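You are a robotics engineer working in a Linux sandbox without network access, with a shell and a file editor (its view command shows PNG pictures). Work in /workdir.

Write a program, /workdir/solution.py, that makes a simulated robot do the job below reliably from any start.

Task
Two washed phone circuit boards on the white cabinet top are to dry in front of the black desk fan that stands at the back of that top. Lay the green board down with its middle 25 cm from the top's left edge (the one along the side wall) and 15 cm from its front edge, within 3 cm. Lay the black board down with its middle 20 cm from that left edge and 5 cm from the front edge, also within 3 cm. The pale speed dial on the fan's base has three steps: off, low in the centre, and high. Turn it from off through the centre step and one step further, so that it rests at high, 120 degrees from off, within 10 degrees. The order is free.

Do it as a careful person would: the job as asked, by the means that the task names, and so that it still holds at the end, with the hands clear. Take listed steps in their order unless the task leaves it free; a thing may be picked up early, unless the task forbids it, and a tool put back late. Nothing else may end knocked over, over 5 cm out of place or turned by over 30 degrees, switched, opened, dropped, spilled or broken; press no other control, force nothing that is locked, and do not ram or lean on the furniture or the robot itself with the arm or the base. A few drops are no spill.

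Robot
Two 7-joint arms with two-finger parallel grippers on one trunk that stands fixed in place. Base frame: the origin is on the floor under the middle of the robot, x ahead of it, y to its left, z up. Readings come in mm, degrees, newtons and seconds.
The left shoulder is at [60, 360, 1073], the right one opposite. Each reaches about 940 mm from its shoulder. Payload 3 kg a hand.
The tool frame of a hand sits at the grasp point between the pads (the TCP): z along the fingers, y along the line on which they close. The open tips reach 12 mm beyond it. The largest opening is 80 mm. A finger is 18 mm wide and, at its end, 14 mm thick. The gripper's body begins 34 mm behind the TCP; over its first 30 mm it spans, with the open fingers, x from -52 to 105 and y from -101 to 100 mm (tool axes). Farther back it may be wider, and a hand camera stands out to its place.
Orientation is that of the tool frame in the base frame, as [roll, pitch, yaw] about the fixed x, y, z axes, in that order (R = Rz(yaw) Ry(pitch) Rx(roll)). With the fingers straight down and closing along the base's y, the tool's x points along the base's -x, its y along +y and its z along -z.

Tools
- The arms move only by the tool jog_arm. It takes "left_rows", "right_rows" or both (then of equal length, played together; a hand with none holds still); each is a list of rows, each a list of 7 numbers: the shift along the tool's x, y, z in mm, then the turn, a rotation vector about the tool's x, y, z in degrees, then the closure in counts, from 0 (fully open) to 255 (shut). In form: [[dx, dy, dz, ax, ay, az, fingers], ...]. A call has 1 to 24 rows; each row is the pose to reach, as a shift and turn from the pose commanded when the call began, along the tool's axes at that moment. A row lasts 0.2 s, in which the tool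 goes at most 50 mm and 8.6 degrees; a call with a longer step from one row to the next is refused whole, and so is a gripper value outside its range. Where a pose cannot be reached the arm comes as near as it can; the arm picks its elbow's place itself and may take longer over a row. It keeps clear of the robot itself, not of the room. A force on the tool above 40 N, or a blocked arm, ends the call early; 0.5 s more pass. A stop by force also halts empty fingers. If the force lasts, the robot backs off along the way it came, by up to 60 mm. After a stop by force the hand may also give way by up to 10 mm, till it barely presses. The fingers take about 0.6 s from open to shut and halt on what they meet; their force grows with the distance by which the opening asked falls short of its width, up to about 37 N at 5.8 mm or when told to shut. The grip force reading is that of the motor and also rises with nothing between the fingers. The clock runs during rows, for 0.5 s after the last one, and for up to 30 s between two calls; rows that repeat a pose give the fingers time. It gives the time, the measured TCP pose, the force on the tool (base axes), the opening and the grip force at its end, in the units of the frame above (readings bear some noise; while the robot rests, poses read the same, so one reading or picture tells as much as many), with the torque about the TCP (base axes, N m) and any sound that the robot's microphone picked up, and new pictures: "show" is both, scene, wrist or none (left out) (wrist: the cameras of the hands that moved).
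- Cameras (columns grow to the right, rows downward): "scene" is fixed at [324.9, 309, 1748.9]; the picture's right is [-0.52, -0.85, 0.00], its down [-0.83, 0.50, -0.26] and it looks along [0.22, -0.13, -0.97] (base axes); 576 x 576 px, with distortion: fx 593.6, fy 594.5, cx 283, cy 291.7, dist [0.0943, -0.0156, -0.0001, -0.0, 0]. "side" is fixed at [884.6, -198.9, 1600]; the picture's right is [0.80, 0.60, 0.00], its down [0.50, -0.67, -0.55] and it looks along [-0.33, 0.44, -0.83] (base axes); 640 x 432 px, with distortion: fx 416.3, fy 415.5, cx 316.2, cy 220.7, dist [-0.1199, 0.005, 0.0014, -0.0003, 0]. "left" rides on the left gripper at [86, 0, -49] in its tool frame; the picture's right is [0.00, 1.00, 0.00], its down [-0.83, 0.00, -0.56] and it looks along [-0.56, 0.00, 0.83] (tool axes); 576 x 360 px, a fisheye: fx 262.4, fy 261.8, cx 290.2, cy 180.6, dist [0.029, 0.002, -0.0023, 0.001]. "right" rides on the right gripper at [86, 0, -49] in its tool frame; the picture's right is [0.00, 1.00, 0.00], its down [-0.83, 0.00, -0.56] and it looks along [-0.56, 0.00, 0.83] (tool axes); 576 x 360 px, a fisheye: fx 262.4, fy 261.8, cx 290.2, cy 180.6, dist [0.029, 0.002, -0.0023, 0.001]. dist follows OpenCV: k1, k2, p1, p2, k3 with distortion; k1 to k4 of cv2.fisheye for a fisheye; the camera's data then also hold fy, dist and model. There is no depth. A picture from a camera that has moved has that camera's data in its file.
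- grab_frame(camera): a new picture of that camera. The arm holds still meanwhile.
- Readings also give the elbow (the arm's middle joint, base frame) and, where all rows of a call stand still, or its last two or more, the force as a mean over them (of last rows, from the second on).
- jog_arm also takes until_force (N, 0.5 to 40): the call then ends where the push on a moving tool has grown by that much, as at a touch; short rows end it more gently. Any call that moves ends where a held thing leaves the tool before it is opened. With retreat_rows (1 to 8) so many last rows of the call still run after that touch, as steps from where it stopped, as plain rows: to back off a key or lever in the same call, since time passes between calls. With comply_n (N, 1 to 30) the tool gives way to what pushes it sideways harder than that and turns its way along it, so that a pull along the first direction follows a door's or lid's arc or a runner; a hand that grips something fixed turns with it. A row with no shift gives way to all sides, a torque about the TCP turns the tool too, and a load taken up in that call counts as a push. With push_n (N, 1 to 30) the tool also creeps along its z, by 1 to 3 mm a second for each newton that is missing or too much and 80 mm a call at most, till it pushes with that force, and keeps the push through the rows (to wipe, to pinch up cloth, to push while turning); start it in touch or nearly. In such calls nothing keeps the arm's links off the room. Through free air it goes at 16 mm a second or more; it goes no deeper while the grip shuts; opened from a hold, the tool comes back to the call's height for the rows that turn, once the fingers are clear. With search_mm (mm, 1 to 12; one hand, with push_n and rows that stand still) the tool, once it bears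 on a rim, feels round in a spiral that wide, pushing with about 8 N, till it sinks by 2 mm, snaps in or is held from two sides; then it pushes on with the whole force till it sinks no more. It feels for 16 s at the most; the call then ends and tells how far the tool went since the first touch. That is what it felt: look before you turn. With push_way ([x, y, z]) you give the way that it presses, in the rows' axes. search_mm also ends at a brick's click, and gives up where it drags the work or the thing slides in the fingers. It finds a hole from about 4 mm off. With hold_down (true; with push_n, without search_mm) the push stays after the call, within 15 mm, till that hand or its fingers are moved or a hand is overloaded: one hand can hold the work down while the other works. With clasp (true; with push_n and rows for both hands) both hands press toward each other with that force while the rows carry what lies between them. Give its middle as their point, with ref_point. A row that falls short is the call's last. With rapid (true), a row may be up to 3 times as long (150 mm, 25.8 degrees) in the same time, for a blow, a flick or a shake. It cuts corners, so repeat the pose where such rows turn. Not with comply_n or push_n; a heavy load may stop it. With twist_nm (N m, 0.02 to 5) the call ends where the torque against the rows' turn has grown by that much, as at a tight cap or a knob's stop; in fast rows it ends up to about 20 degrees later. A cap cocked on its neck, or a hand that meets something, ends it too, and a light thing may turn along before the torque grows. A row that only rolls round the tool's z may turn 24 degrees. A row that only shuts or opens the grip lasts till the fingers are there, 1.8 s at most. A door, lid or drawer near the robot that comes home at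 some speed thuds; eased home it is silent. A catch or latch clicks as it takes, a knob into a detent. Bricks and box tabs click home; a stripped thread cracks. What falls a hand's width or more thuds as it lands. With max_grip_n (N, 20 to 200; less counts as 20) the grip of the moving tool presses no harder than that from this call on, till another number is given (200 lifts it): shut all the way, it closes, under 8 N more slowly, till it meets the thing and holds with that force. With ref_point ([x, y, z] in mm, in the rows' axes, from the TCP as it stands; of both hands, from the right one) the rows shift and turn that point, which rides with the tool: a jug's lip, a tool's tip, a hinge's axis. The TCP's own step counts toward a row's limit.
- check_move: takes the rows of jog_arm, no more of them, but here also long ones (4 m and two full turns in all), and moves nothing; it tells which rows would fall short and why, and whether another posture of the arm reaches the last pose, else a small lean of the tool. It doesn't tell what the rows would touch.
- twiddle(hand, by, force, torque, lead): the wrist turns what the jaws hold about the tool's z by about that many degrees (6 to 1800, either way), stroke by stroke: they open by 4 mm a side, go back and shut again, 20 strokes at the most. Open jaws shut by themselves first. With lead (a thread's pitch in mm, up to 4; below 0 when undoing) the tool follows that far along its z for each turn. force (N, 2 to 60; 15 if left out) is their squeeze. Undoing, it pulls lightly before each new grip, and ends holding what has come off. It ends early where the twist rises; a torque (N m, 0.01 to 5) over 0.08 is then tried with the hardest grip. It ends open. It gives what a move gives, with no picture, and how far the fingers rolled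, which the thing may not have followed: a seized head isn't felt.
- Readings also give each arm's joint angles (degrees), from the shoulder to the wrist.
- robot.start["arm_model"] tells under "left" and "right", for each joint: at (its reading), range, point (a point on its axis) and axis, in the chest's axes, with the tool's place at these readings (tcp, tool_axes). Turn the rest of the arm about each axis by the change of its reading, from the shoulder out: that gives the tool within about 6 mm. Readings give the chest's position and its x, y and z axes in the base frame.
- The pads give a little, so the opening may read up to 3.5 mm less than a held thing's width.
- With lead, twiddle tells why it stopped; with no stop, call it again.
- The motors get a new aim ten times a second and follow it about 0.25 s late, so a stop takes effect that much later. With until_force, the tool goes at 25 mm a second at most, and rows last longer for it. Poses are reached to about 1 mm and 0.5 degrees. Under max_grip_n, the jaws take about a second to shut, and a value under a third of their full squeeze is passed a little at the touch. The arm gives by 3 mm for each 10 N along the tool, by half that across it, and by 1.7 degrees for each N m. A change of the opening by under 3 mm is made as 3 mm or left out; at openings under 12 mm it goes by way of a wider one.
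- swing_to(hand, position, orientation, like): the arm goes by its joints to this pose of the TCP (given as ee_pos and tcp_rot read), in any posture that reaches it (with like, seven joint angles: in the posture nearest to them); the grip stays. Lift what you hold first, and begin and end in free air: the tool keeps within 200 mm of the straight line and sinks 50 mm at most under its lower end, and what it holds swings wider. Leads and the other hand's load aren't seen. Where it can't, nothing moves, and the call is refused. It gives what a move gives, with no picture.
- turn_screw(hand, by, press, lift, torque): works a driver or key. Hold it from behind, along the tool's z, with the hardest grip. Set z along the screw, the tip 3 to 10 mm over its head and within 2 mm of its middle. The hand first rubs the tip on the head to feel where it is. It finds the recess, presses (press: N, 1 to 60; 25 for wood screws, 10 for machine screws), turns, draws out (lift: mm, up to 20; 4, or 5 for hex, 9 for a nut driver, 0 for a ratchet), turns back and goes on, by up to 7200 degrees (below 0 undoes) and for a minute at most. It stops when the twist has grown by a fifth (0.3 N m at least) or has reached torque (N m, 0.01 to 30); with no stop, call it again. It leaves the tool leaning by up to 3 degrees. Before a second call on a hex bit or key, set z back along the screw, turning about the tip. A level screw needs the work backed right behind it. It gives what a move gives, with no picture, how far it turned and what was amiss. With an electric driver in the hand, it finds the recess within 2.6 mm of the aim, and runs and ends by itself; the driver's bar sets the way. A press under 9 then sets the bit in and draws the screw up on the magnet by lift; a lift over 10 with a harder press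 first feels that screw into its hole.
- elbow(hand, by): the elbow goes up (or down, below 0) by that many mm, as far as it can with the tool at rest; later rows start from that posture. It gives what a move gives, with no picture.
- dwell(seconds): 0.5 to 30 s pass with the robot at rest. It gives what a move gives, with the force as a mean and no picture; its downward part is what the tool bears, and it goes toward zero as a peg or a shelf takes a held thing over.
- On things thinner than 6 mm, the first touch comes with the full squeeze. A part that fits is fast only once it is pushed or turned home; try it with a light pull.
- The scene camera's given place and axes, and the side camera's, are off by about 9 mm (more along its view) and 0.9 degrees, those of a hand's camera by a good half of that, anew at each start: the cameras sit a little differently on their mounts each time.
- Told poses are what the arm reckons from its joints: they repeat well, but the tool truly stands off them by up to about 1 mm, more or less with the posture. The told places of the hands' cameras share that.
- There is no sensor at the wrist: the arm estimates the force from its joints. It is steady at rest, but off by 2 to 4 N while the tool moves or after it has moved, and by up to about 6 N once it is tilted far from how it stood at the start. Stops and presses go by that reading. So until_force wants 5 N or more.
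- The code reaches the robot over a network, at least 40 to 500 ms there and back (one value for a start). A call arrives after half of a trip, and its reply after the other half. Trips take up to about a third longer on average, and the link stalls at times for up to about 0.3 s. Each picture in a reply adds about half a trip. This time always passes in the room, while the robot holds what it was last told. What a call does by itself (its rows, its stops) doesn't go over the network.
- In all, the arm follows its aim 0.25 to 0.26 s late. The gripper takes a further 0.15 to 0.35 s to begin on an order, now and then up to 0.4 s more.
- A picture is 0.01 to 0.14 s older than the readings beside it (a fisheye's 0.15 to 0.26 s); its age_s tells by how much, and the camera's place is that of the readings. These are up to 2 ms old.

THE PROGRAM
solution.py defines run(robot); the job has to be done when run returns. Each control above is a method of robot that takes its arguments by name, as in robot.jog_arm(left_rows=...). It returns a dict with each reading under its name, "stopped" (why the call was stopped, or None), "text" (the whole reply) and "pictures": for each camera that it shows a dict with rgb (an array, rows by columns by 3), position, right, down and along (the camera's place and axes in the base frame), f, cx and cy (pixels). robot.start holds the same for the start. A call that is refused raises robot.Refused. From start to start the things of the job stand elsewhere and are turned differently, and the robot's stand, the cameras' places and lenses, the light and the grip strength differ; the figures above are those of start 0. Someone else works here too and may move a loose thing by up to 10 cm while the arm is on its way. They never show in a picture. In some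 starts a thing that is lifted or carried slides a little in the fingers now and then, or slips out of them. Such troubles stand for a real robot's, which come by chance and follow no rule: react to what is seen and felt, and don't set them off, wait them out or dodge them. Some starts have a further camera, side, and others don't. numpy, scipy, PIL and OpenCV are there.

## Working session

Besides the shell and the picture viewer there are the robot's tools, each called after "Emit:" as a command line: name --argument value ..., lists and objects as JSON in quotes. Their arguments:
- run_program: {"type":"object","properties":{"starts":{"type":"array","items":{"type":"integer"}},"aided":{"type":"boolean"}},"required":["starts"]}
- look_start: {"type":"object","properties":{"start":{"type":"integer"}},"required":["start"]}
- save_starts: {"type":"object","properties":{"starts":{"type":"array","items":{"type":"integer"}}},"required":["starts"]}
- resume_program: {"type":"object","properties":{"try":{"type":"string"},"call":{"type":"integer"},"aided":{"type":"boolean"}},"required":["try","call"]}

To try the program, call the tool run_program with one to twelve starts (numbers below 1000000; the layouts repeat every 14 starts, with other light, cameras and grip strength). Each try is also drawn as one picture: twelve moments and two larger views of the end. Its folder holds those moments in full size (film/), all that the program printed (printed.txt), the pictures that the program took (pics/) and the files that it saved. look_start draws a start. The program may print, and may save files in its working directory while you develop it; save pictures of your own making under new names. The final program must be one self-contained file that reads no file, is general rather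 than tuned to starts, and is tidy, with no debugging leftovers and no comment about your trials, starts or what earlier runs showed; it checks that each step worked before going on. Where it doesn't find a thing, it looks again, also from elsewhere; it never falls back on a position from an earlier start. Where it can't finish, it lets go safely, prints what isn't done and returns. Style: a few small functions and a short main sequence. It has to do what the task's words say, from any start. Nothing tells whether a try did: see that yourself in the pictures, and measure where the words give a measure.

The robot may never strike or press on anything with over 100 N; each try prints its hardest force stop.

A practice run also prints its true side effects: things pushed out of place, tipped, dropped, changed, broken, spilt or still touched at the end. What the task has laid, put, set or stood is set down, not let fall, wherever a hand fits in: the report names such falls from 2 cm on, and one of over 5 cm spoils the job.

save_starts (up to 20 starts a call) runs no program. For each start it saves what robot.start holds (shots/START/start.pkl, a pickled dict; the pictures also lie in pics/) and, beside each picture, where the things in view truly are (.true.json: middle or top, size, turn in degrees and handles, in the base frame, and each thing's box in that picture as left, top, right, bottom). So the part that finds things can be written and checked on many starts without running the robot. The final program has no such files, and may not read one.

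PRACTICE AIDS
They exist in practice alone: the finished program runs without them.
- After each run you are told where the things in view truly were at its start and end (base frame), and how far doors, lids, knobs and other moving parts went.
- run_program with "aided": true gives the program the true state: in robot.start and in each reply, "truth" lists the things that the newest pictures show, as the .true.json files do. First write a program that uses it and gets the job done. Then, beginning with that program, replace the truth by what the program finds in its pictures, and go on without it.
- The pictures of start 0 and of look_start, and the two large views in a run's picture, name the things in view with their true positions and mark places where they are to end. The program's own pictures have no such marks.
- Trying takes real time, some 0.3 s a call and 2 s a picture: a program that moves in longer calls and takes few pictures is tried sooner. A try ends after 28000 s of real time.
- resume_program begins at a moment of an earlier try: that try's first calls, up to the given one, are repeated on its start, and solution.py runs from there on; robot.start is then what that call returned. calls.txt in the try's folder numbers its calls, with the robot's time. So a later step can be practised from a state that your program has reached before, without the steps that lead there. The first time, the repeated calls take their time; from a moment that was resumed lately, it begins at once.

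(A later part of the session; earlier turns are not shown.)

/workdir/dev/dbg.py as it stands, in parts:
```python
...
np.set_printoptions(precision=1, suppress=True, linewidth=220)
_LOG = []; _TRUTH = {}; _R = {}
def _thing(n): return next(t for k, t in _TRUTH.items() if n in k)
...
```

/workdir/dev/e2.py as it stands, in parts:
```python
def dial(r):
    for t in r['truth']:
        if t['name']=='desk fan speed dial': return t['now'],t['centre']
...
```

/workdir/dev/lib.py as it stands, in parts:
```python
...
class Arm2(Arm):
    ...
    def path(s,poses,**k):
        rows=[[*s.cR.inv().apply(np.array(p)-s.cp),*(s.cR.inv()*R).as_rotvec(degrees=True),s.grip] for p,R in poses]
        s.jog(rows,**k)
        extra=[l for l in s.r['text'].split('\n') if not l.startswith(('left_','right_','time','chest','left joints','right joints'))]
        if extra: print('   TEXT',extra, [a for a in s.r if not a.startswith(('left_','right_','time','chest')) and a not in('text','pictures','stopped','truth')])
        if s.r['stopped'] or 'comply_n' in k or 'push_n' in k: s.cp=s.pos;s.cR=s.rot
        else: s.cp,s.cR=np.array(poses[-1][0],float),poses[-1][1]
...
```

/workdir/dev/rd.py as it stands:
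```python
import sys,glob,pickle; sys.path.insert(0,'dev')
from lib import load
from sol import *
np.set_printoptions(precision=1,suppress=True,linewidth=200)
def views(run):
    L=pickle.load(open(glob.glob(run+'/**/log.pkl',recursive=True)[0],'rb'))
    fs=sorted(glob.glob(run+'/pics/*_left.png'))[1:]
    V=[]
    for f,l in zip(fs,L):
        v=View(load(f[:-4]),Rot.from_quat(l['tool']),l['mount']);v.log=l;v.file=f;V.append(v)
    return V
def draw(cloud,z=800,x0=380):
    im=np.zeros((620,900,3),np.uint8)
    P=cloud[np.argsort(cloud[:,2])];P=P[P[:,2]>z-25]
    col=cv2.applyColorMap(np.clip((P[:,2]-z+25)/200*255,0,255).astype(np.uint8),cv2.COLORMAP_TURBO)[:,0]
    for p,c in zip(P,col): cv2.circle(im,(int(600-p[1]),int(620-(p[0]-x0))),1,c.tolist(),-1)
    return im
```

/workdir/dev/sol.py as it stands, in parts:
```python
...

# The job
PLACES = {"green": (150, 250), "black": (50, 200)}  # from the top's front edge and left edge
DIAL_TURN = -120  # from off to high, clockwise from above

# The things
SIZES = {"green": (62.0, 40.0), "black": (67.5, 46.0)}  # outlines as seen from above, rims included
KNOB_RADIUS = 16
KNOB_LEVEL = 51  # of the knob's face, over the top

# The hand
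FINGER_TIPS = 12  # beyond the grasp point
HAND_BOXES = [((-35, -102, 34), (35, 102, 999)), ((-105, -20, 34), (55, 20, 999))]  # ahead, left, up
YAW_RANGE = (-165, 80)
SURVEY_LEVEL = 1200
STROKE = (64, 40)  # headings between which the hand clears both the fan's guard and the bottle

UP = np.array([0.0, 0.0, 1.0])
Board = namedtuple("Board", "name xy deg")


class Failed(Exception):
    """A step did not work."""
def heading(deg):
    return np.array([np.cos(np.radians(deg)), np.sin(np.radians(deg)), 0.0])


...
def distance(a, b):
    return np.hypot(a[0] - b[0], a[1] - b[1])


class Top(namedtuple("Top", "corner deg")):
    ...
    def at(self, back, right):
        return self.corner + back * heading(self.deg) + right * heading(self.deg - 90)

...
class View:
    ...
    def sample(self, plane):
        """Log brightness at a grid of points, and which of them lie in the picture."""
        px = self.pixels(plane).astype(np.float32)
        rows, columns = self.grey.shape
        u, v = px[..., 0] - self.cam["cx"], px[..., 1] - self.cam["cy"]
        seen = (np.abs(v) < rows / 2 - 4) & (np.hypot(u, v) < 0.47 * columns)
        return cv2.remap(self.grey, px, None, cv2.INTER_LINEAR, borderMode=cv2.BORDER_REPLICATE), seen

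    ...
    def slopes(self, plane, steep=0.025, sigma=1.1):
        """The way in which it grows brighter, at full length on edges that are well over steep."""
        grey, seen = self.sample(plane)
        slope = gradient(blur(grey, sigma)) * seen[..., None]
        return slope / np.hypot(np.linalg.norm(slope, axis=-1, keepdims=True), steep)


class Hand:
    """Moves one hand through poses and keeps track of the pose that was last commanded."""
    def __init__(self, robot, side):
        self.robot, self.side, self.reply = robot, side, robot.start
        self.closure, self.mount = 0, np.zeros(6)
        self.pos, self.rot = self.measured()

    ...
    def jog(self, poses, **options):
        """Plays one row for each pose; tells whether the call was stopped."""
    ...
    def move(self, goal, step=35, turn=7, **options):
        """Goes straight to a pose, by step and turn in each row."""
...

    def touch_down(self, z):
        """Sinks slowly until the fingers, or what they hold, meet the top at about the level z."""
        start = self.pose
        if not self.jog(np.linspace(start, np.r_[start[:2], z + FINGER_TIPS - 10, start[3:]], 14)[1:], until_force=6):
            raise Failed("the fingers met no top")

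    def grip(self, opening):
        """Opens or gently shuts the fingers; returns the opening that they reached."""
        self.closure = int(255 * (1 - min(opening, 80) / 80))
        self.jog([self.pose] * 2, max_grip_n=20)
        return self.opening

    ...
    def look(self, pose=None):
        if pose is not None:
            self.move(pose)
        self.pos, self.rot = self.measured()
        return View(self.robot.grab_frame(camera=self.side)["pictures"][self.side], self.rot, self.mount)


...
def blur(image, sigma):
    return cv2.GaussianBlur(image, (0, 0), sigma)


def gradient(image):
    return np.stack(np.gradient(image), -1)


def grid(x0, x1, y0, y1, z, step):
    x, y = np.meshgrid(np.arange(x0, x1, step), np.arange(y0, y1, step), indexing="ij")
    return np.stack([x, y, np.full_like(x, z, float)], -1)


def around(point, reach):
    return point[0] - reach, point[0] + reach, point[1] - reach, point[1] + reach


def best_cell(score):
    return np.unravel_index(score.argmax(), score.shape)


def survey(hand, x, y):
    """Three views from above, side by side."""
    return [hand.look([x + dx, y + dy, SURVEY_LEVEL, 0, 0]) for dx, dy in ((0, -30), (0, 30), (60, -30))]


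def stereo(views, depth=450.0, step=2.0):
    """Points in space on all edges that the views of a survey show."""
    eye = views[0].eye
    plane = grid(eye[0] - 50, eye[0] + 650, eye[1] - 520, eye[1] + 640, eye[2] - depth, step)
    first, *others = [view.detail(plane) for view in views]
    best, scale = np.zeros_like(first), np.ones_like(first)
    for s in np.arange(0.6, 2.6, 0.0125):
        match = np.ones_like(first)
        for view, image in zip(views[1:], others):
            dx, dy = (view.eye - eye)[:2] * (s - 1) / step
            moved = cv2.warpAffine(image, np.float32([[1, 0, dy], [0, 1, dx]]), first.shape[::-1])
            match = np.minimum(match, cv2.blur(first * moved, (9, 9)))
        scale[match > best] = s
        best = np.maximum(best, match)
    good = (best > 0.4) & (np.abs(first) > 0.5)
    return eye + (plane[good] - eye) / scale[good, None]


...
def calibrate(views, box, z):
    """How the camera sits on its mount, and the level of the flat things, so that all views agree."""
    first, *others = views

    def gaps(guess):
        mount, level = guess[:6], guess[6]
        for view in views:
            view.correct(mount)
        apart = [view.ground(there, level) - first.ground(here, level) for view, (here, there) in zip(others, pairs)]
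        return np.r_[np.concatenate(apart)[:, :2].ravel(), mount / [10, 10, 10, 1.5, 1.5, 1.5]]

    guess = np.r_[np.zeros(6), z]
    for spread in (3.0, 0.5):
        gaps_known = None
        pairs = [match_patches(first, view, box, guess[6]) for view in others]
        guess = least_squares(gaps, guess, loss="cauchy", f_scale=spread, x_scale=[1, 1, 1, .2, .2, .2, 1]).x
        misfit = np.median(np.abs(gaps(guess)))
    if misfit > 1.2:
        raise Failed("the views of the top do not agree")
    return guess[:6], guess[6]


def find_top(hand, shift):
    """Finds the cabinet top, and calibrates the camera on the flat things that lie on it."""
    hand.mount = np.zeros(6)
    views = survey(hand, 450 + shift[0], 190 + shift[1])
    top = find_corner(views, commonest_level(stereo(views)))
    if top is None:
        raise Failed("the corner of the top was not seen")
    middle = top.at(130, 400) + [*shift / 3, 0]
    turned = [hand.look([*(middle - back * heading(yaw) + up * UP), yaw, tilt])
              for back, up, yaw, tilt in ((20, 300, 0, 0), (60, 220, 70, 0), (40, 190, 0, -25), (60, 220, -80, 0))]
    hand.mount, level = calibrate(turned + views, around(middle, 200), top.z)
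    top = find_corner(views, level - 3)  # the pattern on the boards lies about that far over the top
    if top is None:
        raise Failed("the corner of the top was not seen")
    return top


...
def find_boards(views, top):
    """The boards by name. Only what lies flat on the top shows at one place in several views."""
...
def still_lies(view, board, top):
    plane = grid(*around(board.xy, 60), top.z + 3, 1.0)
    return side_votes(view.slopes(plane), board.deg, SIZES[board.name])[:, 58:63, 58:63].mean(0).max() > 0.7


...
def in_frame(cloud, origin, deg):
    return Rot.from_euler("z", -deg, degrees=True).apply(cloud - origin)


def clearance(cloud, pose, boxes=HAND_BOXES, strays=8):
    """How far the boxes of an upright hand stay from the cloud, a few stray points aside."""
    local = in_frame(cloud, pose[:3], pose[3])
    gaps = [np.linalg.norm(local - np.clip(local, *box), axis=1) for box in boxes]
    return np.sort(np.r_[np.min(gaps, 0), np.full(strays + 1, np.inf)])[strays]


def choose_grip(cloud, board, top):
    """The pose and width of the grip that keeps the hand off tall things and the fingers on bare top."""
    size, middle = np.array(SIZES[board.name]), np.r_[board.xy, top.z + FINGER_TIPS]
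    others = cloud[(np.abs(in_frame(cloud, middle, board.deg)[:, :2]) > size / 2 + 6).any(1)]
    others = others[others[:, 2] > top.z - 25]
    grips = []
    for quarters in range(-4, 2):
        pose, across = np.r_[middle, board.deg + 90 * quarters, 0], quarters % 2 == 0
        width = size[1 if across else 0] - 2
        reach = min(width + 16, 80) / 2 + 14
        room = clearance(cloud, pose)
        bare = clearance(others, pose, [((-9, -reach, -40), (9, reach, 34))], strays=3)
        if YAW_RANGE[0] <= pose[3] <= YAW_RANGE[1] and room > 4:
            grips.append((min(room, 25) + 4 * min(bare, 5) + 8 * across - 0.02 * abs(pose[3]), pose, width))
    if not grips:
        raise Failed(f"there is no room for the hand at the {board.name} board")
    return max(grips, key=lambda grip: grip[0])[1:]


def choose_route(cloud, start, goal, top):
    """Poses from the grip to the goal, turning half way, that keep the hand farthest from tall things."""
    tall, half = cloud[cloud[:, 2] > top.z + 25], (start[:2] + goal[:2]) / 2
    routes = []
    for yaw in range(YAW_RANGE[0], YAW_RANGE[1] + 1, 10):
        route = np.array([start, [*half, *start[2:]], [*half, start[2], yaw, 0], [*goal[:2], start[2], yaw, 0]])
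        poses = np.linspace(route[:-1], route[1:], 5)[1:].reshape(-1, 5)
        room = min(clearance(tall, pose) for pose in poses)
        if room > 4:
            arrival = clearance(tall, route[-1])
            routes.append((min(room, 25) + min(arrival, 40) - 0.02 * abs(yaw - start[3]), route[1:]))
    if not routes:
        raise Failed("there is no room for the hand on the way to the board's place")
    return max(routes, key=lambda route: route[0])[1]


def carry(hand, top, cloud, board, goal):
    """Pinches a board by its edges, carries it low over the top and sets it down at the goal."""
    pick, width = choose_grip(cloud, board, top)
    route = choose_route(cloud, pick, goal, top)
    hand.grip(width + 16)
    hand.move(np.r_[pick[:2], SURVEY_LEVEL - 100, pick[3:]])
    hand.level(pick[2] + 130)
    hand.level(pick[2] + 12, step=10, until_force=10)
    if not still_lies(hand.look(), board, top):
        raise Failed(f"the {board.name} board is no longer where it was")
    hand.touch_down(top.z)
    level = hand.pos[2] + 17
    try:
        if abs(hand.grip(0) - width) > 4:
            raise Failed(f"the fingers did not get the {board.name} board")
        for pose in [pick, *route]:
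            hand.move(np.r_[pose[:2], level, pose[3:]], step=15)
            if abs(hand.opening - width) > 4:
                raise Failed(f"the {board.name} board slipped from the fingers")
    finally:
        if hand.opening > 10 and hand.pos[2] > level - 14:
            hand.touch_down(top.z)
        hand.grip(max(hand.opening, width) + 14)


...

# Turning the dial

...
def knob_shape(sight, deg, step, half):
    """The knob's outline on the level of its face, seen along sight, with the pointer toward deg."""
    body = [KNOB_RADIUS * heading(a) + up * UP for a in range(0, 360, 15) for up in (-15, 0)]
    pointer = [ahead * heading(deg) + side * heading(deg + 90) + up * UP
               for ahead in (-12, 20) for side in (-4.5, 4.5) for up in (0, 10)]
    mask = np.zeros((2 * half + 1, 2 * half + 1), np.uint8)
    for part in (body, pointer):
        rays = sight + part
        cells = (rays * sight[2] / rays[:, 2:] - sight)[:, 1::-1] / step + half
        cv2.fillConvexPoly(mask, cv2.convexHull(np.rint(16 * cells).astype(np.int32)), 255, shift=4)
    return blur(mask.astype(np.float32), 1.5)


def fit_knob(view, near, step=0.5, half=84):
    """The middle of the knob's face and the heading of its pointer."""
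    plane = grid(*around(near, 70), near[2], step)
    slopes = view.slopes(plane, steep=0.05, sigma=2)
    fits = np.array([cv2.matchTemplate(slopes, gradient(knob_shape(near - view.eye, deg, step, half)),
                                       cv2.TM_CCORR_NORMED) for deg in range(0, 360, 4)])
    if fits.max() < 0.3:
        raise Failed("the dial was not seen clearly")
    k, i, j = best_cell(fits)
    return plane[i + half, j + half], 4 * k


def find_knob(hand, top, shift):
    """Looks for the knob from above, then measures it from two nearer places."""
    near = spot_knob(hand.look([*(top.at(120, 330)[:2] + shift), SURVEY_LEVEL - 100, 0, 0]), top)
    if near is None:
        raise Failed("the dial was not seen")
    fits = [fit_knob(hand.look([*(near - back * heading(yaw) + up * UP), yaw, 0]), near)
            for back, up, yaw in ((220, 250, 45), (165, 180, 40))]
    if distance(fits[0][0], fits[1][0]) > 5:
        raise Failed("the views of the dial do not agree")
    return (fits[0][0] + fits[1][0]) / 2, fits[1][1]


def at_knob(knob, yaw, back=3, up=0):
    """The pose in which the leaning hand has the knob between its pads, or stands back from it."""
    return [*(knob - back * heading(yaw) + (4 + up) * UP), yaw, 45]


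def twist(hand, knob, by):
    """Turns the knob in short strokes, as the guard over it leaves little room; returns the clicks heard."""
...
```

View /tmp/m.png

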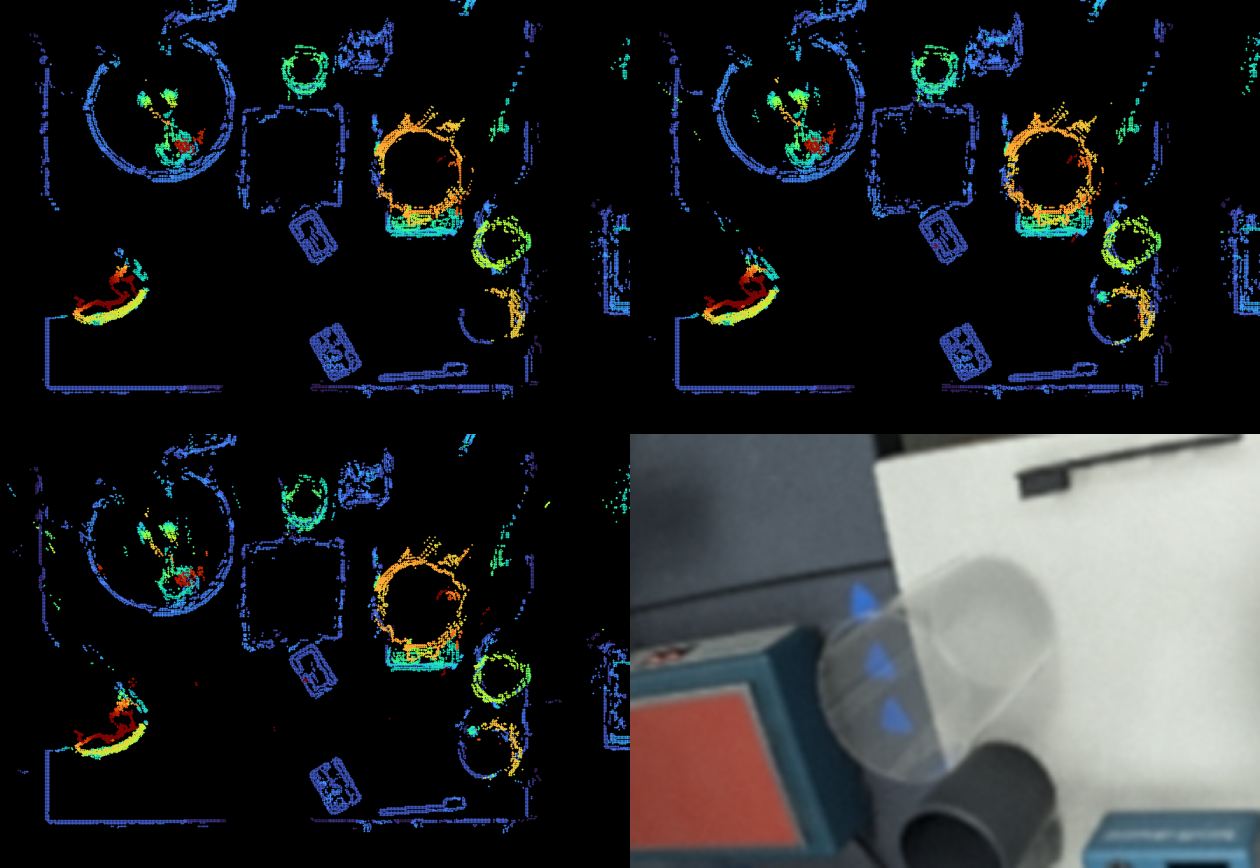

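```bash
cd /workdir; cat > /tmp/t.py <<'E'
import sys; sys.path.insert(0,'dev')
from rd import *
V=views('runs/006_start0')
print(len(V),[ (i,v.log['pose'][2].round()) for i,v in enumerate(V) if i>22])
ims=[]
for i,deg in ((26,15),(27,15),(29,255),(30,255)):
    v=V[i];K=np.array([788.,353.3,848.6]);pl=grid(*around(K,42.1),K[2],0.25)
    g=np.exp(v.sample(pl)[0]);g=np.clip((g-g.min())/(g[100:240,100:240].max()-g.min())*255,0,255).astype(np.uint8);im=cv2.cvtColor(g,cv2.COLOR_GRAY2BGR)
    m=(knob_shape(K-v.eye,deg,0.25,168)>128).astype(np.uint8)
    im2=im.copy();cv2.drawContours(im2,cv2.findContours(m,cv2.RETR_LIST,cv2.CHAIN_APPROX_NONE)[0],-1,(0,0,255),1)
    ims.append(np.vstack([im,im2]))
cv2.imwrite('/tmp/m.png',np.hstack(ims))
E
python3 /tmp/t.py
```

```text
34 [(23, np.float64(1200.0)), (24, np.float64(1200.0)), (25, np.float64(1100.0)), (26, np.float64(1098.0)), (27, np.float64(1028.0)), (28, np.float64(1100.0)), (29, np.float64(1098.0)), (30, np.float64(1028.0)), (31, np.float64(1200.0)), (32, np.float64(1200.0)), (33, np.float64(1200.0))]
```

View /tmp/m.png

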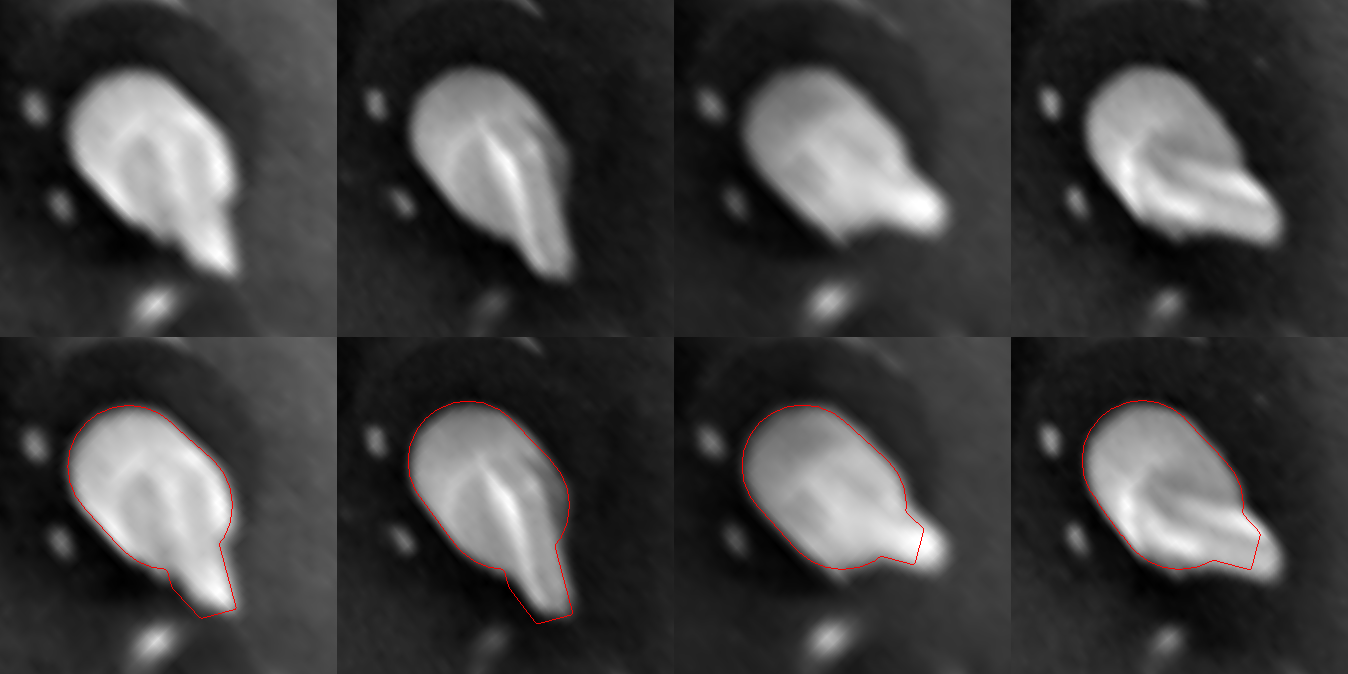

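```bash
cd /workdir; cat > /tmp/t.py <<'E'
import sys; sys.path.insert(0,'dev')
from rd import *
import sol
V=views('runs/006_start0')
for L,W,H in ((19,4,10),(19,3,10),(20,3,9),(18,3,11),(19,2.5,10),(21,3,7)):
    def ks(sight, deg, step, half):
        body = [KNOB_RADIUS * heading(a) + up * UP for a in range(0, 360, 15) for up in (-15, 0)]
        pointer = [ahead * heading(deg) + side * heading(deg + 90) + up * UP for ahead in (-L, L) for side in (-W, W) for up in (0, H)]
        mask = np.zeros((2 * half + 1, 2 * half + 1), np.uint8)
        for part in (body, pointer):
            rays = sight + part
            cells = (rays * sight[2] / rays[:, 2:] - sight)[:, 1::-1] / step + half
            cv2.fillConvexPoly(mask, cv2.convexHull(np.rint(16 * cells).astype(np.int32)), 255, shift=4)
        return blur(mask.astype(np.float32), 1.5)
    out=[]
    for i in (25,26,27,28,29,30):
        view=V[i];near=np.array([790.,355,848.6]);step=.5;half=84
        plane = grid(*around(near, 60), near[2], step);slopes = view.slopes(plane, steep=0.05, sigma=2)
        fits = np.array([cv2.matchTemplate(slopes, gradient(ks(near - view.eye, deg, step, half)),cv2.TM_CCORR_NORMED) for deg in range(0, 180, 2)])
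        k,a,b=best_cell(fits);out+=[round(float(fits.max()),3),2*k,plane[a+half,b+half][:2]-[787,353]]
    print(L,W,H,*out)
E
python3 /tmp/t.py
```

```text
19 4 10 0.514 18 [2.  1.5] 0.515 22 [2.  0.5] 0.526 20 [2. 1.] 0.51 64 [1.5 1.5] 0.504 72 [1.  0.5] 0.52 70 [2.  0.5]
19 3 10 0.509 18 [2.  1.5] 0.514 20 [2. 1.] 0.518 20 [2. 1.] 0.502 64 [1.5 1.5] 0.497 72 [1.  0.5] 0.511 72 [2.5 1. ]
20 3 9 0.508 18 [2.  1.5] 0.513 22 [2. 1.] 0.515 20 [2. 1.] 0.499 62 [1.5 1.5] 0.495 70 [1.  0.5] 0.506 68 [2. 1.]
18 3 11 0.511 16 [2.  1.5] 0.516 20 [2. 1.] 0.52 16 [1.5 1. ] 0.505 66 [1.5 1.5] 0.499 74 [1.  0.5] 0.514 72 [2. 1.]
19 2.5 10 0.504 18 [2.5 1.5] 0.51 22 [2. 1.] 0.51 18 [2. 1.] 0.496 64 [1.5 1.5] 0.491 74 [1.5 0.5] 0.502 70 [2. 1.]
21 3 7 0.502 20 [2.5 1.5] 0.506 24 [2. 1.] 0.507 22 [2. 1.] 0.491 58 [2. 2.] 0.491 70 [1.5 1. ] 0.495 68 [2.5 1. ]
```

```bash
cd /workdir; python3 - <<'E'
s=open('dev/sol.py').read()
def rep(a,b):
    global s
    assert s.count(a)==1,(s.count(a),a)
    s=s.replace(a,b)
def between(a,b,new):
    global s
    i=s.index(a);j=s.index(b,i) if b else len(s)
    s=s[:i]+new+s[j:]
between('# The job','UP = np','''# The job
PLACES = {"green": (150, 250), "black": (50, 200)}  # from the top's front edge and from its left edge
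DIAL_TURN = 120  # from off to high, clockwise
DIAL_CLICKS = 2  # one at low, one at high

# The things
SIZES = {"green": (62.0, 40.0), "black": (67.5, 46.0)}  # as seen from above, 2 mm over the real size
KNOB_RADIUS = 16
KNOB_LEVEL = 51  # of the knob's face, over the top

# The hand
SHUT = 255
FINGER_TIPS = 12  # beyond the grasp point
HAND_BOXES = [((-35, -102, 34), (35, 102, 999)), ((-105, -20, 34), (55, 20, 999))]  # ahead, left, up
YAW_RANGE = (-165, 80)
DIAL_YAW, DIAL_STROKE = 52, 24  # so the leaning hand passes between the fan's guard and the bottle
SURVEY_LEVEL = 1200
LOOK_SHIFTS = np.array([(0, 0), (-20, 30), (10, -30), (-50, 0), (0, 70), (-30, -70)] * 2)

''')
rep('''        self.closure, self.mount = 0, np.zeros(6)
''','''        self.closure, self.mount, self.felt_levels = 0, np.zeros(6), []
''')
between('    def touch_down','    def grip','''    def touch_down(self):
        """Sinks slowly until the fingers, or what they hold, meet the top."""
        if not self.jog([self.pose - [0, 0, depth, 0, 0] for depth in range(2, 32, 2)], until_force=6):
            raise Failed("the fingers did not meet the top")
        self.felt_levels.append(self.pos[2] - FINGER_TIPS)

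''')
rep('int(255 * (1','int(SHUT * (1')
rep('''    """Three views from above, side by side."""
    return [hand.look([x + dx, y + dy, SURVEY_LEVEL, 0, 0]) for dx, dy in ((0, -30), (0, 30), (60, -30))]''',
'''    """Four views from above, side by side."""
    return [hand.look([x + dx, y + dy, SURVEY_LEVEL, 0, 0]) for dx, dy in ((0, 0), (0, 60), (60, 0), (35, -35))]''')
rep('(9, 9)))','(13, 13)))')
rep('(best > 0.4) & (np.abs(first) > 0.5)','(best > 0.35) & (np.linalg.norm(gradient(first), axis=-1) > 0.5)')
rep('        gaps_known = None\n','')
rep('survey(hand, 450 + shift[0], 190 + shift[1])','survey(hand, *(shift + [450, 170]))')
between('def choose_grip','def choose_route','''def choose_grip(cloud, board, top):
    """The pose and width of the grip that keeps the hand off tall things and the fingers on bare top."""
    size, middle = np.array(SIZES[board.name]), np.r_[board.xy, top.z + FINGER_TIPS]
    others = cloud[(np.abs(in_frame(cloud, middle, board.deg)[:, :2]) > size / 2 + 4).any(1)]
    grips = []
    for quarters in range(-4, 2):
        pose, across = np.r_[middle, board.deg + 90 * quarters, 0], quarters % 2 == 0
        width = size[1 if across else 0] - 2
        reach = min(width + 16, 80) / 2 + 14
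        room = clearance(cloud[cloud[:, 2] > top.z + 25], pose)
        bare = clearance(others, pose, [((-9, -reach, -30), (9, reach, 34))], strays=3)
        if YAW_RANGE[0] <= pose[3] <= YAW_RANGE[1] and room > 4:
            merit = 12 * np.log(min(room, 90)) + 3 * min(bare, 5) + 6 * across - 0.02 * abs(pose[3])
            grips.append((merit, pose, width))
    if not grips:
        raise Failed(f"there is no room for the hand at the {board.name} board")
    return max(grips, key=lambda grip: grip[0])[1:]


''')
between('def carry(','# Turning the dial','''def pinch(hand, top, board, pose, width):
    """Comes down round a board until the fingers touch the top, and grips it by its edges."""
    hand.grip(width + 16)
    hand.move(np.r_[pose[:2], SURVEY_LEVEL, pose[3:]])
    hand.level(pose[2] + 12, step=10, until_force=8)
    if not still_lies(hand.look(), board, top):
        raise Failed(f"the {board.name} board is no longer where it was")
    hand.touch_down()
    if abs(hand.grip(0) - width) > 4:
        raise Failed(f"the fingers did not get the {board.name} board")


def carry(hand, top, cloud, board, goal):
    """Takes a board and carries it low over the top to the goal."""
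    pose, width = choose_grip(cloud, board, top)
    route = choose_route(cloud, pose, goal, top)
    pinch(hand, top, board, pose, width)
    level = hand.pos[2] + 17
    for pose in route:
        hand.move(np.r_[pose[:2], level, pose[3:]], step=15)
        if abs(hand.opening - width) > 4:
            raise Failed(f"the {board.name} board slipped from the fingers")


def release(hand):
    """Lets go, having set down what the hand carries, and takes the hand up over everything."""
    *place, yaw, tilt = hand.pose
    leaning = tilt > 10
    if hand.closure == SHUT and hand.opening > 10:
        if not leaning:
            hand.touch_down()
        hand.grip(hand.opening + 16)
    if leaning:
        for back, up, lean in ((60, 5, tilt), (130, 80, tilt), (220, 240, 0)):
            hand.move([*(place - back * heading(DIAL_YAW) + up * UP), yaw, lean])
    hand.level(SURVEY_LEVEL)


def lay_boards(hand, shift, top):
    """Brings one board that is not at its place there; true if both lay at their places already."""
    hand.grip(80)
    views = survey(hand, *(shift + top.at(40, 360)[:2]))
    boards = find_boards(views, top)
    goals = {name: top.at(*place) for name, place in PLACES.items()}
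    astray = [board for board in boards.values() if distance(board.xy, goals[board.name]) > 12]
    if astray:
        in_the_way = min(astray, key=lambda b: min(distance(b.xy, goals[n]) for n in goals if n != b.name))
        carry(hand, top, stereo(views), in_the_way, goals[in_the_way.name])
    elif len(boards) < len(PLACES):
        raise Failed(f"the {' and the '.join(name for name in PLACES if name not in boards)} board was not seen")
    return not astray


''')
rep('route[1:]))\n    if not routes','route))\n    if not routes')
rep('''for ahead in (-12, 20) for side in (-4.5, 4.5) for up in (0, 10)]''','''for ahead in (-18, 18) for side in (-4, 4) for up in (0, 11)]''')
rep('for deg in range(0, 360, 4)])','for deg in range(0, 180, 3)])')
rep('4 * k\n','3 * k\n')
rep('"""The middle of the knob\'s face and the heading of its pointer."""','"""The middle of the knob\'s face and the heading of its pointer, up to a half turn."""')
rep('def find_knob(hand, top, shift):','def find_knob(hand, shift, top):')
between('def at_knob',None,'''def twist(hand, middle, by):
    """Turns the knob clockwise in short strokes, from under the fan's guard; returns the clicks heard."""
    def at_knob(yaw, back=3, up=0):
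        return [*(middle - back * heading(yaw) + up * UP), yaw, 45]

    strokes, clicks = int(np.ceil(by / DIAL_STROKE)), 0
    hand.grip(55)
    hand.move(at_knob(DIAL_YAW, 130, 80))
    hand.move(at_knob(DIAL_YAW, 60, 5))
    hand.move(at_knob(DIAL_YAW), until_force=8)
    for _ in range(strokes):
        hand.move(at_knob(DIAL_YAW + by / strokes / 2), turn=4)
        if abs(hand.grip(0) - 2 * KNOB_RADIUS) > 5:
            raise Failed("the fingers did not get the dial")
        hand.move(at_knob(DIAL_YAW - by / strokes / 2), turn=3)
        clicks += "click" in str(hand.reply.get("heard"))
        hand.grip(55)
    hand.move(at_knob(DIAL_YAW), turn=4)
    return clicks


def set_dial(hand, shift, top, dial):
    """Turns the dial by what is still missing; true if its pointer and its clicks show it at high already."""
    knob, pointer = find_knob(hand, shift, top)
    turned = (dial.setdefault("off", pointer) - pointer + 30) % 180 - 30
    if turned >= DIAL_TURN - (20 if dial["clicks"] >= DIAL_CLICKS else 0):
        return True
    level = min(hand.felt_levels, default=top.z) + KNOB_LEVEL + 3
    dial["clicks"] += twist(hand, np.r_[knob[:2], level], max(DIAL_TURN - turned, 8))
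    return False


# The sequence

def keep_at(step, hand, *arguments):
    """Repeats a step, looking from another place each time, until it has a result."""
    for shift in LOOK_SHIFTS:
        try:
            result = step(hand, shift, *arguments)
        except (Failed, hand.robot.Refused) as failure:
            print(f"Looking again: {failure}.")
            result = None
        release(hand)
        if result:
            return result
    return None


def run(robot):
    hand, done = Hand(robot, "left"), {"the boards' places": False, "the dial": False}
    try:
        Hand(robot, "right").move([350, -330, 1130, 0, 0])
        hand.move([370, 330, 1150, 0, 0])
        top = keep_at(find_top, hand)
        if top:
            done["the boards' places"] = keep_at(lay_boards, hand, top)
            done["the dial"] = keep_at(set_dial, hand, top, {"clicks": 0})
            done["the boards' places"] = keep_at(lay_boards, hand, top)
    except (Failed, robot.Refused) as failure:
        print(f"Giving up: {failure}.")
        hand.grip(hand.opening + 16)
    missing = [part for part in done if not done[part]]
    print("Not done: " + " and ".join(missing) + "." if missing else "Both boards are laid and the dial is at high.")
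''')
open('dev/sol.py','w').write(s)
d=open('dev/dbg.py').read()
d=d.replace("_LOG = [];","_F = open('dbg.txt', 'w'); _print = print\ndef print(*a): _print(*a, file=_F, flush=True)\n_LOG = [];")
open('dev/dbg.py','w').write(d)
E
cat dev/sol.py dev/dbg.py > solution.py; cd /tmp && python3 -c "
import sys;sys.path.insert(0,'/workdir');import solution"
```

```text
(no output)
```

Emit:
run_program --starts '[0]' --aided true

```text
start 0: the program ran to its end; ended at 350 s after 163 calls; force stops 0; side effects: none; picture: runs/007_start0/film.png
truly, at the start (base frame, mm): water-damaged green board middle [660.0, 153.0, 802.0], turned 32.0 degrees; spares cabinet top top [600.0, 190.0, 800.0], turned -90.0 degrees; water-damaged black board middle [496.0, 121.0, 802.0], turned 29.0 degrees; desk fan speed dial middle [787.0, 353.0, 847.0], turned to 0.0 degrees (shut 0.0, open 120.0); spray bottle trigger middle [567.0, 484.0, 1025.0], turned to -0.0 degrees (shut 0.0, open 20.0); clear beaker middle [545.0, -95.0, 853.0], turned -90.0 degrees; antistatic brush middle [468.0, -1.0, 804.0], turned -86.0 degrees; flux remover spray middle [580.0, 450.0, 935.0], turned -70.0 degrees; grey tool pot middle [650.0, -110.0, 840.0], turned -90.0 degrees; bath start key middle [679.0, -26.0, 850.0], slid to -0.0 (shut 0.0, open 2.0); blue opening pick middle [538.0, -215.0, 750.0], turned -81.0 degrees; bath lid middle [758.0, 0.0, 915.0], turned to -0.0 degrees (shut 0.0, open 105.0); blue opening pick middle [579.0, -214.0, 750.0], turned -100.0 degrees; ultrasonic bath middle [752.0, 0.0, 855.0], turned -90.0 degrees; blue opening pick middle [619.0, -214.0, 750.0], turned -95.0 degrees; desk fan vanes middle [815.0, 360.0, 1065.0], turned to 0.0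 degrees (shut 0.0, open 180.0)
truly, at the end (base frame, mm): water-damaged green board middle [596.0, 280.0, 802.0], turned 55.0 degrees; spares cabinet top top [600.0, 190.0, 800.0], turned -90.0 degrees; water-damaged black board middle [498.0, 331.0, 802.0], turned 24.0 degrees; desk fan speed dial middle [787.0, 353.0, 847.0], turned to 120.0 degrees (shut 0.0, open 120.0); spray bottle trigger middle [567.0, 484.0, 1025.0], turned to -0.0 degrees (shut 0.0, open 20.0); desk fan vanes middle [815.0, 360.0, 1065.0], turned to 236885.3 degrees (shut 0.0, open 180.0); bath lid middle [758.0, 0.0, 915.0], turned to -0.0 degrees (shut 0.0, open 105.0); warmer switch middle [537.0, -436.0, 783.0], slid to -0.0 (shut 0.0, open 16.0); bath start key middle [679.0, -26.0, 850.0], slid to -0.0 (shut 0.0, open 2.0); clear beaker middle [545.0, -95.0, 853.0], turned -90.0 degrees; antistatic brush middle [468.0, -1.0, 804.0], turned -86.0 degrees; screen warmer middle [620.0, -370.0, 785.0], turned -90.0 degrees; flux remover spray middle [580.0, 450.0, 935.0], turned -70.0 degrees; blue opening pick middle [538.0, -215.0, 750.0], turned -81.0 degrees; ultrasonic bath middle [752.0, 0.0, 855.0], turned -90.0 degrees
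truly, parts that move: desk fan speed dial turns from 0 (shut) to 120 (open) degrees: 0 at the start, 0 to 120 on the way, 120 at the end; spray bottle trigger turns from 0 (shut) to 20 (open) degrees: -0 at the start, -0 to -0 on the way, -0 at the end; bath start key slides from 0 (shut) to 2 (open) mm: -0 at the start, -0 to -0 on the way, -0 at the end; bath lid turns from 0 (shut) to 105 (open) degrees: -0 at the start, -0 to -0 on the way, -0 at the end; desk fan vanes turns from 0 (shut) to 180 (open) degrees: 0 at the start, 0 to 236885 on the way, 236885 at the end; warmer switch slides from 0 (shut) to 16 (open) mm: -0 at the start, -0 to -0 on the way, -0 at the end; batteries drawer slides from 0 (shut) to 340 (open) mm: 0 at the start, 0 to 0 on the way, 0 at the end; dial turns from 0 (shut) to 355 (open) degrees: 0 at the start, 0 to 0 on the way, 0 at the end
```

```bash
cd /workdir; sed 's/np.float64//g;s/array//g;s/np.int64//g' runs/007_start0/dbg.txt | cut -c1-150
```

```text
green board [660.0, 153.0, 802.0] 32.0
black board [496.0, 121.0, 802.0] 29.0
speed dial [787.0, 353.0, 847.0] None
  [commonest_level 0.0s] ((800), 19030)
  [find_corner 0.6s] Top(corner=([437.9, 533.4, 800. ]), deg=(0.5))
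  [calibrate 0.5s] (([-5.5,  0.2,  1.5,  0.1, -0. ,  0.4]), (801.6056275704502))
  [find_corner 0.6s] Top(corner=([447.4, 531.6, 798.6]), deg=(0.0))
   t28 [ 561.5  193.2 1200.   -80.3   -0.2] err [-0.6 -0.4  0.2] F [0.4, -0.6, -0.6] op 80.0  
  [find_boards 11.2s] {'green': (([661.1, 152.5]), (32.0)), 'black': (([496.8, 121.2]), (29.5))}
  [choose_grip 0.0s] ((([496.8, 121.2, 810.6,  29.5,   0. ]), (44.0)), (47.71123525800067))
  [choose_route 0.1s] (([497.4, 331.6, 810.6,  25. ,   0. ]), (40.897174666616046))
   t49 [ 521.9  136.9 1200.7   -0.1    0.3] err [ 0.  -0.4 -0.2] F [0.0, -1.5, 0.3] op 65.0  
Looking again: the black board is no longer where it was.
   t72 [ 496.   122.3 1200.    29.3    0.3] err [0.9 1.  0.2] F [0.8, -1.2, -0.9] op 80.0  
  [find_boards 9.9s] {'green': (([660.9, 152.9]), (32.0)), 'black': (([521.7,  77.6]), (28.5))}
  [choose_grip 0.0s] ((([521.7,  77.6, 810.6,  28.5,   0. ]), (44.0)), (46.6607788302897))
  [choose_route 0.1s] (([497.4, 331.6, 810.6,  25. ,   0. ]), (41.5014507878572))
   t90 [ 502.   166.4 1200.3   -0.1   -0. ] err [ 0.2  0.2 -0.1] F [0.2, -0.9, -0.4] op 60.1  
   t111 [522.4  77.  812.4  28.7   0.1] err [0. 0. 0.] F [0.5, -0.6, 0.8] op 60.1 stopped in row 8 (left hand): the force on the tool changed by as mu
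   t113 [522.4  77.  812.4  28.7   0.1] err [0.6 0.8 0. ] F [0.5, -0.4, 0.4] op 43.4  
   t124 [499.6 332.3 815.3  24.9   0.6] err [0. 0. 0.] F [0.4, -1.4, 0.1] op 43.4 stopped in row 10 (left hand): the arm was blocked; the commanded po
   t125 [499.6 332.3 815.3  24.9   0.6] err [ 0.1 -0.4  0. ] F [0.7, -1.8, 0.0] op 59.4  
   t129 [ 499.6  332.3 1200.    24.9    0.6] err [-0.3 -0.1 -0.1] F [0.5, -0.4, -0.3] op 80.0  
  [find_boards 11.4s] {'green': (([661.1, 152.8]), (32.0)), 'black': (([498. , 331.5]), (24.0))}
  [choose_grip 0.0s] ((([661.1, 152.8, 810.6, -58. ,   0. ]), (60.0)), (30.564946935300668))
  [choose_route 0.1s] (([597.4, 281.6, 810.6, -45. ,   0. ]), (43.548432710273985))
   t149 [ 532.2  106.4 1200.2   -0.2    0.3] err [ 0.1  0.1 -0.1] F [0.8, -0.1, 0.0] op 76.0  
   t171 [659.4 152.9 813.8 -57.5  -0.3] err [0. 0. 0.] F [-0.5, -1.7, 1.1] op 76.0 stopped in row 7 (left hand): the force on the tool changed by as m
   t172 [659.4 152.9 813.8 -57.5  -0.3] err [0.  0.4 0.3] F [-1.0, -0.6, 2.2] op 59.4  
   t174 [646.7 181.6 830.  -58.4   0.2] err [0. 0. 0.] F [1.2, -0.8, 0.5] op 49.4 stopped in row 3 (left hand): the held thing left the tool; the comm
Looking again: stopped in row 3 (left hand): the held thing left the tool; the commanded pose is now the measured one.
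   t176 [646.7 181.7 815.6 -58.4   0.4] err [0. 0. 0.] F [-0.6, -0.2, 0.8] op 0.0 stopped in row 9 (left hand): the force on the tool changed by as mu
   t178 [646.7 181.7 815.6 -58.4   0.4] err [0.1 0.  0. ] F [-0.5, -0.3, 0.6] op 16.1  
   t182 [ 646.7  181.7 1200.   -58.4    0.4] err [-0.2 -1.3 -0.2] F [0.2, -0.1, 0.7] op 80.0  
  [find_boards 11.0s] {'green': (([657.2, 161. ]), (32.0)), 'black': (([498. , 331.7]), (24.0))}
  [choose_grip 0.0s] ((([657.2, 161. , 810.6,  32. ,   0. ]), (38.0)), (17.020890174512765))
  [choose_route 0.1s] (([597.4, 281.6, 810.6,  55. ,   0. ]), (35.67424470181679))
   t202 [ 471.6  136.6 1199.4   -0.1   -0.1] err [0.2 0.1 0.1] F [0.4, -1.0, 0.2] op 65.2  
   t224 [658.  160.5 812.5  31.9  -0.1] err [0. 0. 0.] F [0.7, -1.1, 0.6] op 55.2 stopped in row 8 (left hand): the force on the tool changed by as mu
   t226 [658.  160.5 812.5  31.9  -0.1] err [0. 0. 0.] F [0.6, -1.1, 0.6] op 38.1  
   t235 [596.7 281.2 812.6  55.1  -0. ] err [0. 0. 0.] F [0.2, -1.5, 0.3] op 38.1 stopped in row 11 (left hand): the force on the tool changed by as m
   t236 [596.7 281.2 812.6  55.1   0. ] err [0.1 0.  0. ] F [0.3, -1.5, 0.5] op 54.1  
   t241 [ 596.7  281.2 1200.    55.1    0. ] err [-0.6  0.4 -0.2] F [0.7, -0.7, 0.2] op 80.0  
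  [find_boards 9.0s] {'green': (([596.4, 280.5]), (55.0)), 'black': (([498.3, 331.3]), (24.5))}
  [spot_knob 0.0s] [797.4 355.6 849.6]
  [fit_knob 0.3s] (([788.9, 353.6, 849.6]), (24))
  [fit_knob 0.4s] (([788.4, 354.1, 849.6]), (18))
   t266 [ 671.7  249.8 1029.5   40.2    0. ] err [ 0.4 -0.9  0.2] F [1.1, -0.7, -0.5] op 55.2  
   t268 [708.6 251.4 934.4  52.   45. ] err [-0.4  0.   0.4] F [0.6, -1.5, -0.4] op 55.2  
   t270 [751.7 306.5 859.4  52.   45. ] err [-0.8  1.1  0.3] F [0.8, -2.0, 0.4] op 55.2  
   t273 [786.8 351.5 854.4  52.   45. ] err [-0.8  0.6  1.1] F [-0.4, -1.2, 0.0] op 55.2  
   t274 [787.3 351.1 854.4  64.   45. ] err [-0.6 -0.3  0.7] F [0.6, -2.0, -1.0] op 55.2  
   t277 [787.3 351.1 854.4  64.   45. ] err [-1.  -0.1  0.7] F [0.5, -2.3, -1.1] op 31.0  
   t279 [786.3 351.9 854.4  40.   45. ] err [-0.6 -0.2  0.8] F [1.5, -2.1, -0.5] op 31.0  
   t280 [786.3 351.9 854.4  40.   45. ] err [-0.6 -0.2  1. ] F [0.5, -1.2, -0.3] op 55.0  
   t282 [787.3 351.1 854.4  64.   45. ] err [-0.5  0.6  0.9] F [-0.4, -2.2, -0.7] op 55.0  
   t285 [787.3 351.1 854.4  64.   45. ] err [-0.8  0.5  0.7] F [-3.8, -1.2, -0.9] op 31.6  
   t287 [786.3 351.9 854.4  40.   45. ] err [-0.4  0.2  0.7] F [-0.1, -2.0, 0.0] op 31.6  
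   t289 [786.3 351.9 854.4  40.   45. ] err [-0.4  0.2  0.7] F [0.0, -1.6, -0.1] op 55.6  
   t291 [787.3 351.1 854.4  64.   45. ] err [-0.5  0.8  1. ] F [-0.3, -2.0, -0.7] op 55.6  
   t293 [787.3 351.1 854.4  64.   45. ] err [-0.7  1.   0.9] F [-3.8, -0.9, -0.6] op 31.3  
   t295 [786.3 351.9 854.4  40.   45. ] err [-0.1  0.3  0.9] F [1.7, -1.9, 0.4] op 31.2  click
   t297 [786.3 351.9 854.4  40.   45. ] err [-0.1  0.3  0.9] F [0.8, -1.1, 0.4] op 55.2  
   t299 [787.3 351.1 854.4  64.   45. ] err [-0.2 -0.5  1.1] F [0.0, -1.5, -1.2] op 55.2  
   t301 [787.3 351.1 854.4  64.   45. ] err [-0.6  0.8  0.9] F [-3.6, -0.3, -0.6] op 30.6  
   t303 [786.3 351.9 854.4  40.   45. ] err [-0.   0.3  0.9] F [0.7, -1.6, -0.4] op 30.8  
   t305 [786.3 351.9 854.4  40.   45. ] err [-0.   0.3  0.9] F [-0.1, -1.1, -1.0] op 55.6  
   t307 [787.3 351.1 854.4  64.   45. ] err [-0.4  0.8  0.7] F [-0.9, -1.9, 0.1] op 55.6  
   t309 [787.3 351.1 854.4  64.   45. ] err [-0.5  0.8  0.7] F [-4.1, -1.1, 0.6] op 30.6  
   t312 [786.3 351.9 854.4  40.   45. ] err [0.1 0.4 0.8] F [0.5, -1.1, 0.3] op 30.6  click
   t313 [786.3 351.9 854.4  40.   45. ] err [-0.   0.4  0.8] F [-0.1, -0.9, -0.1] op 55.6  
   t314 [786.8 351.5 854.4  52.   45. ] err [-0.4 -0.1  0.4] F [-0.3, -2.0, -0.7] op 55.6  
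   t316 [749.8 304.2 859.4  52.   45. ] err [-0.3  0.   0.7] F [0.3, -1.9, -1.0] op 55.6  
   t317 [706.7 249.  934.4  52.   45. ] err [-1.  -0.3  0. ] F [0.7, -2.2, -0.3] op 55.6  
  [spot_knob 0.0s] [795.4 361.6 849.6]
  [fit_knob 0.4s] (([788.4, 353.6, 849.6]), (69))
  [fit_knob 0.4s] (([787.9, 353.6, 849.6]), (72))
   t331 [ 669.   256.3 1200.    40.1   -0. ] err [-0.9 -0.7  0. ] F [0.5, -0.4, 0.4] op 79.6  
  [find_boards 10.9s] {'green': (([596.3, 280.7]), (55.0)), 'black': (([498. , 331.6]), (24.0))}
Both boards are laid and the dial is at high.
```

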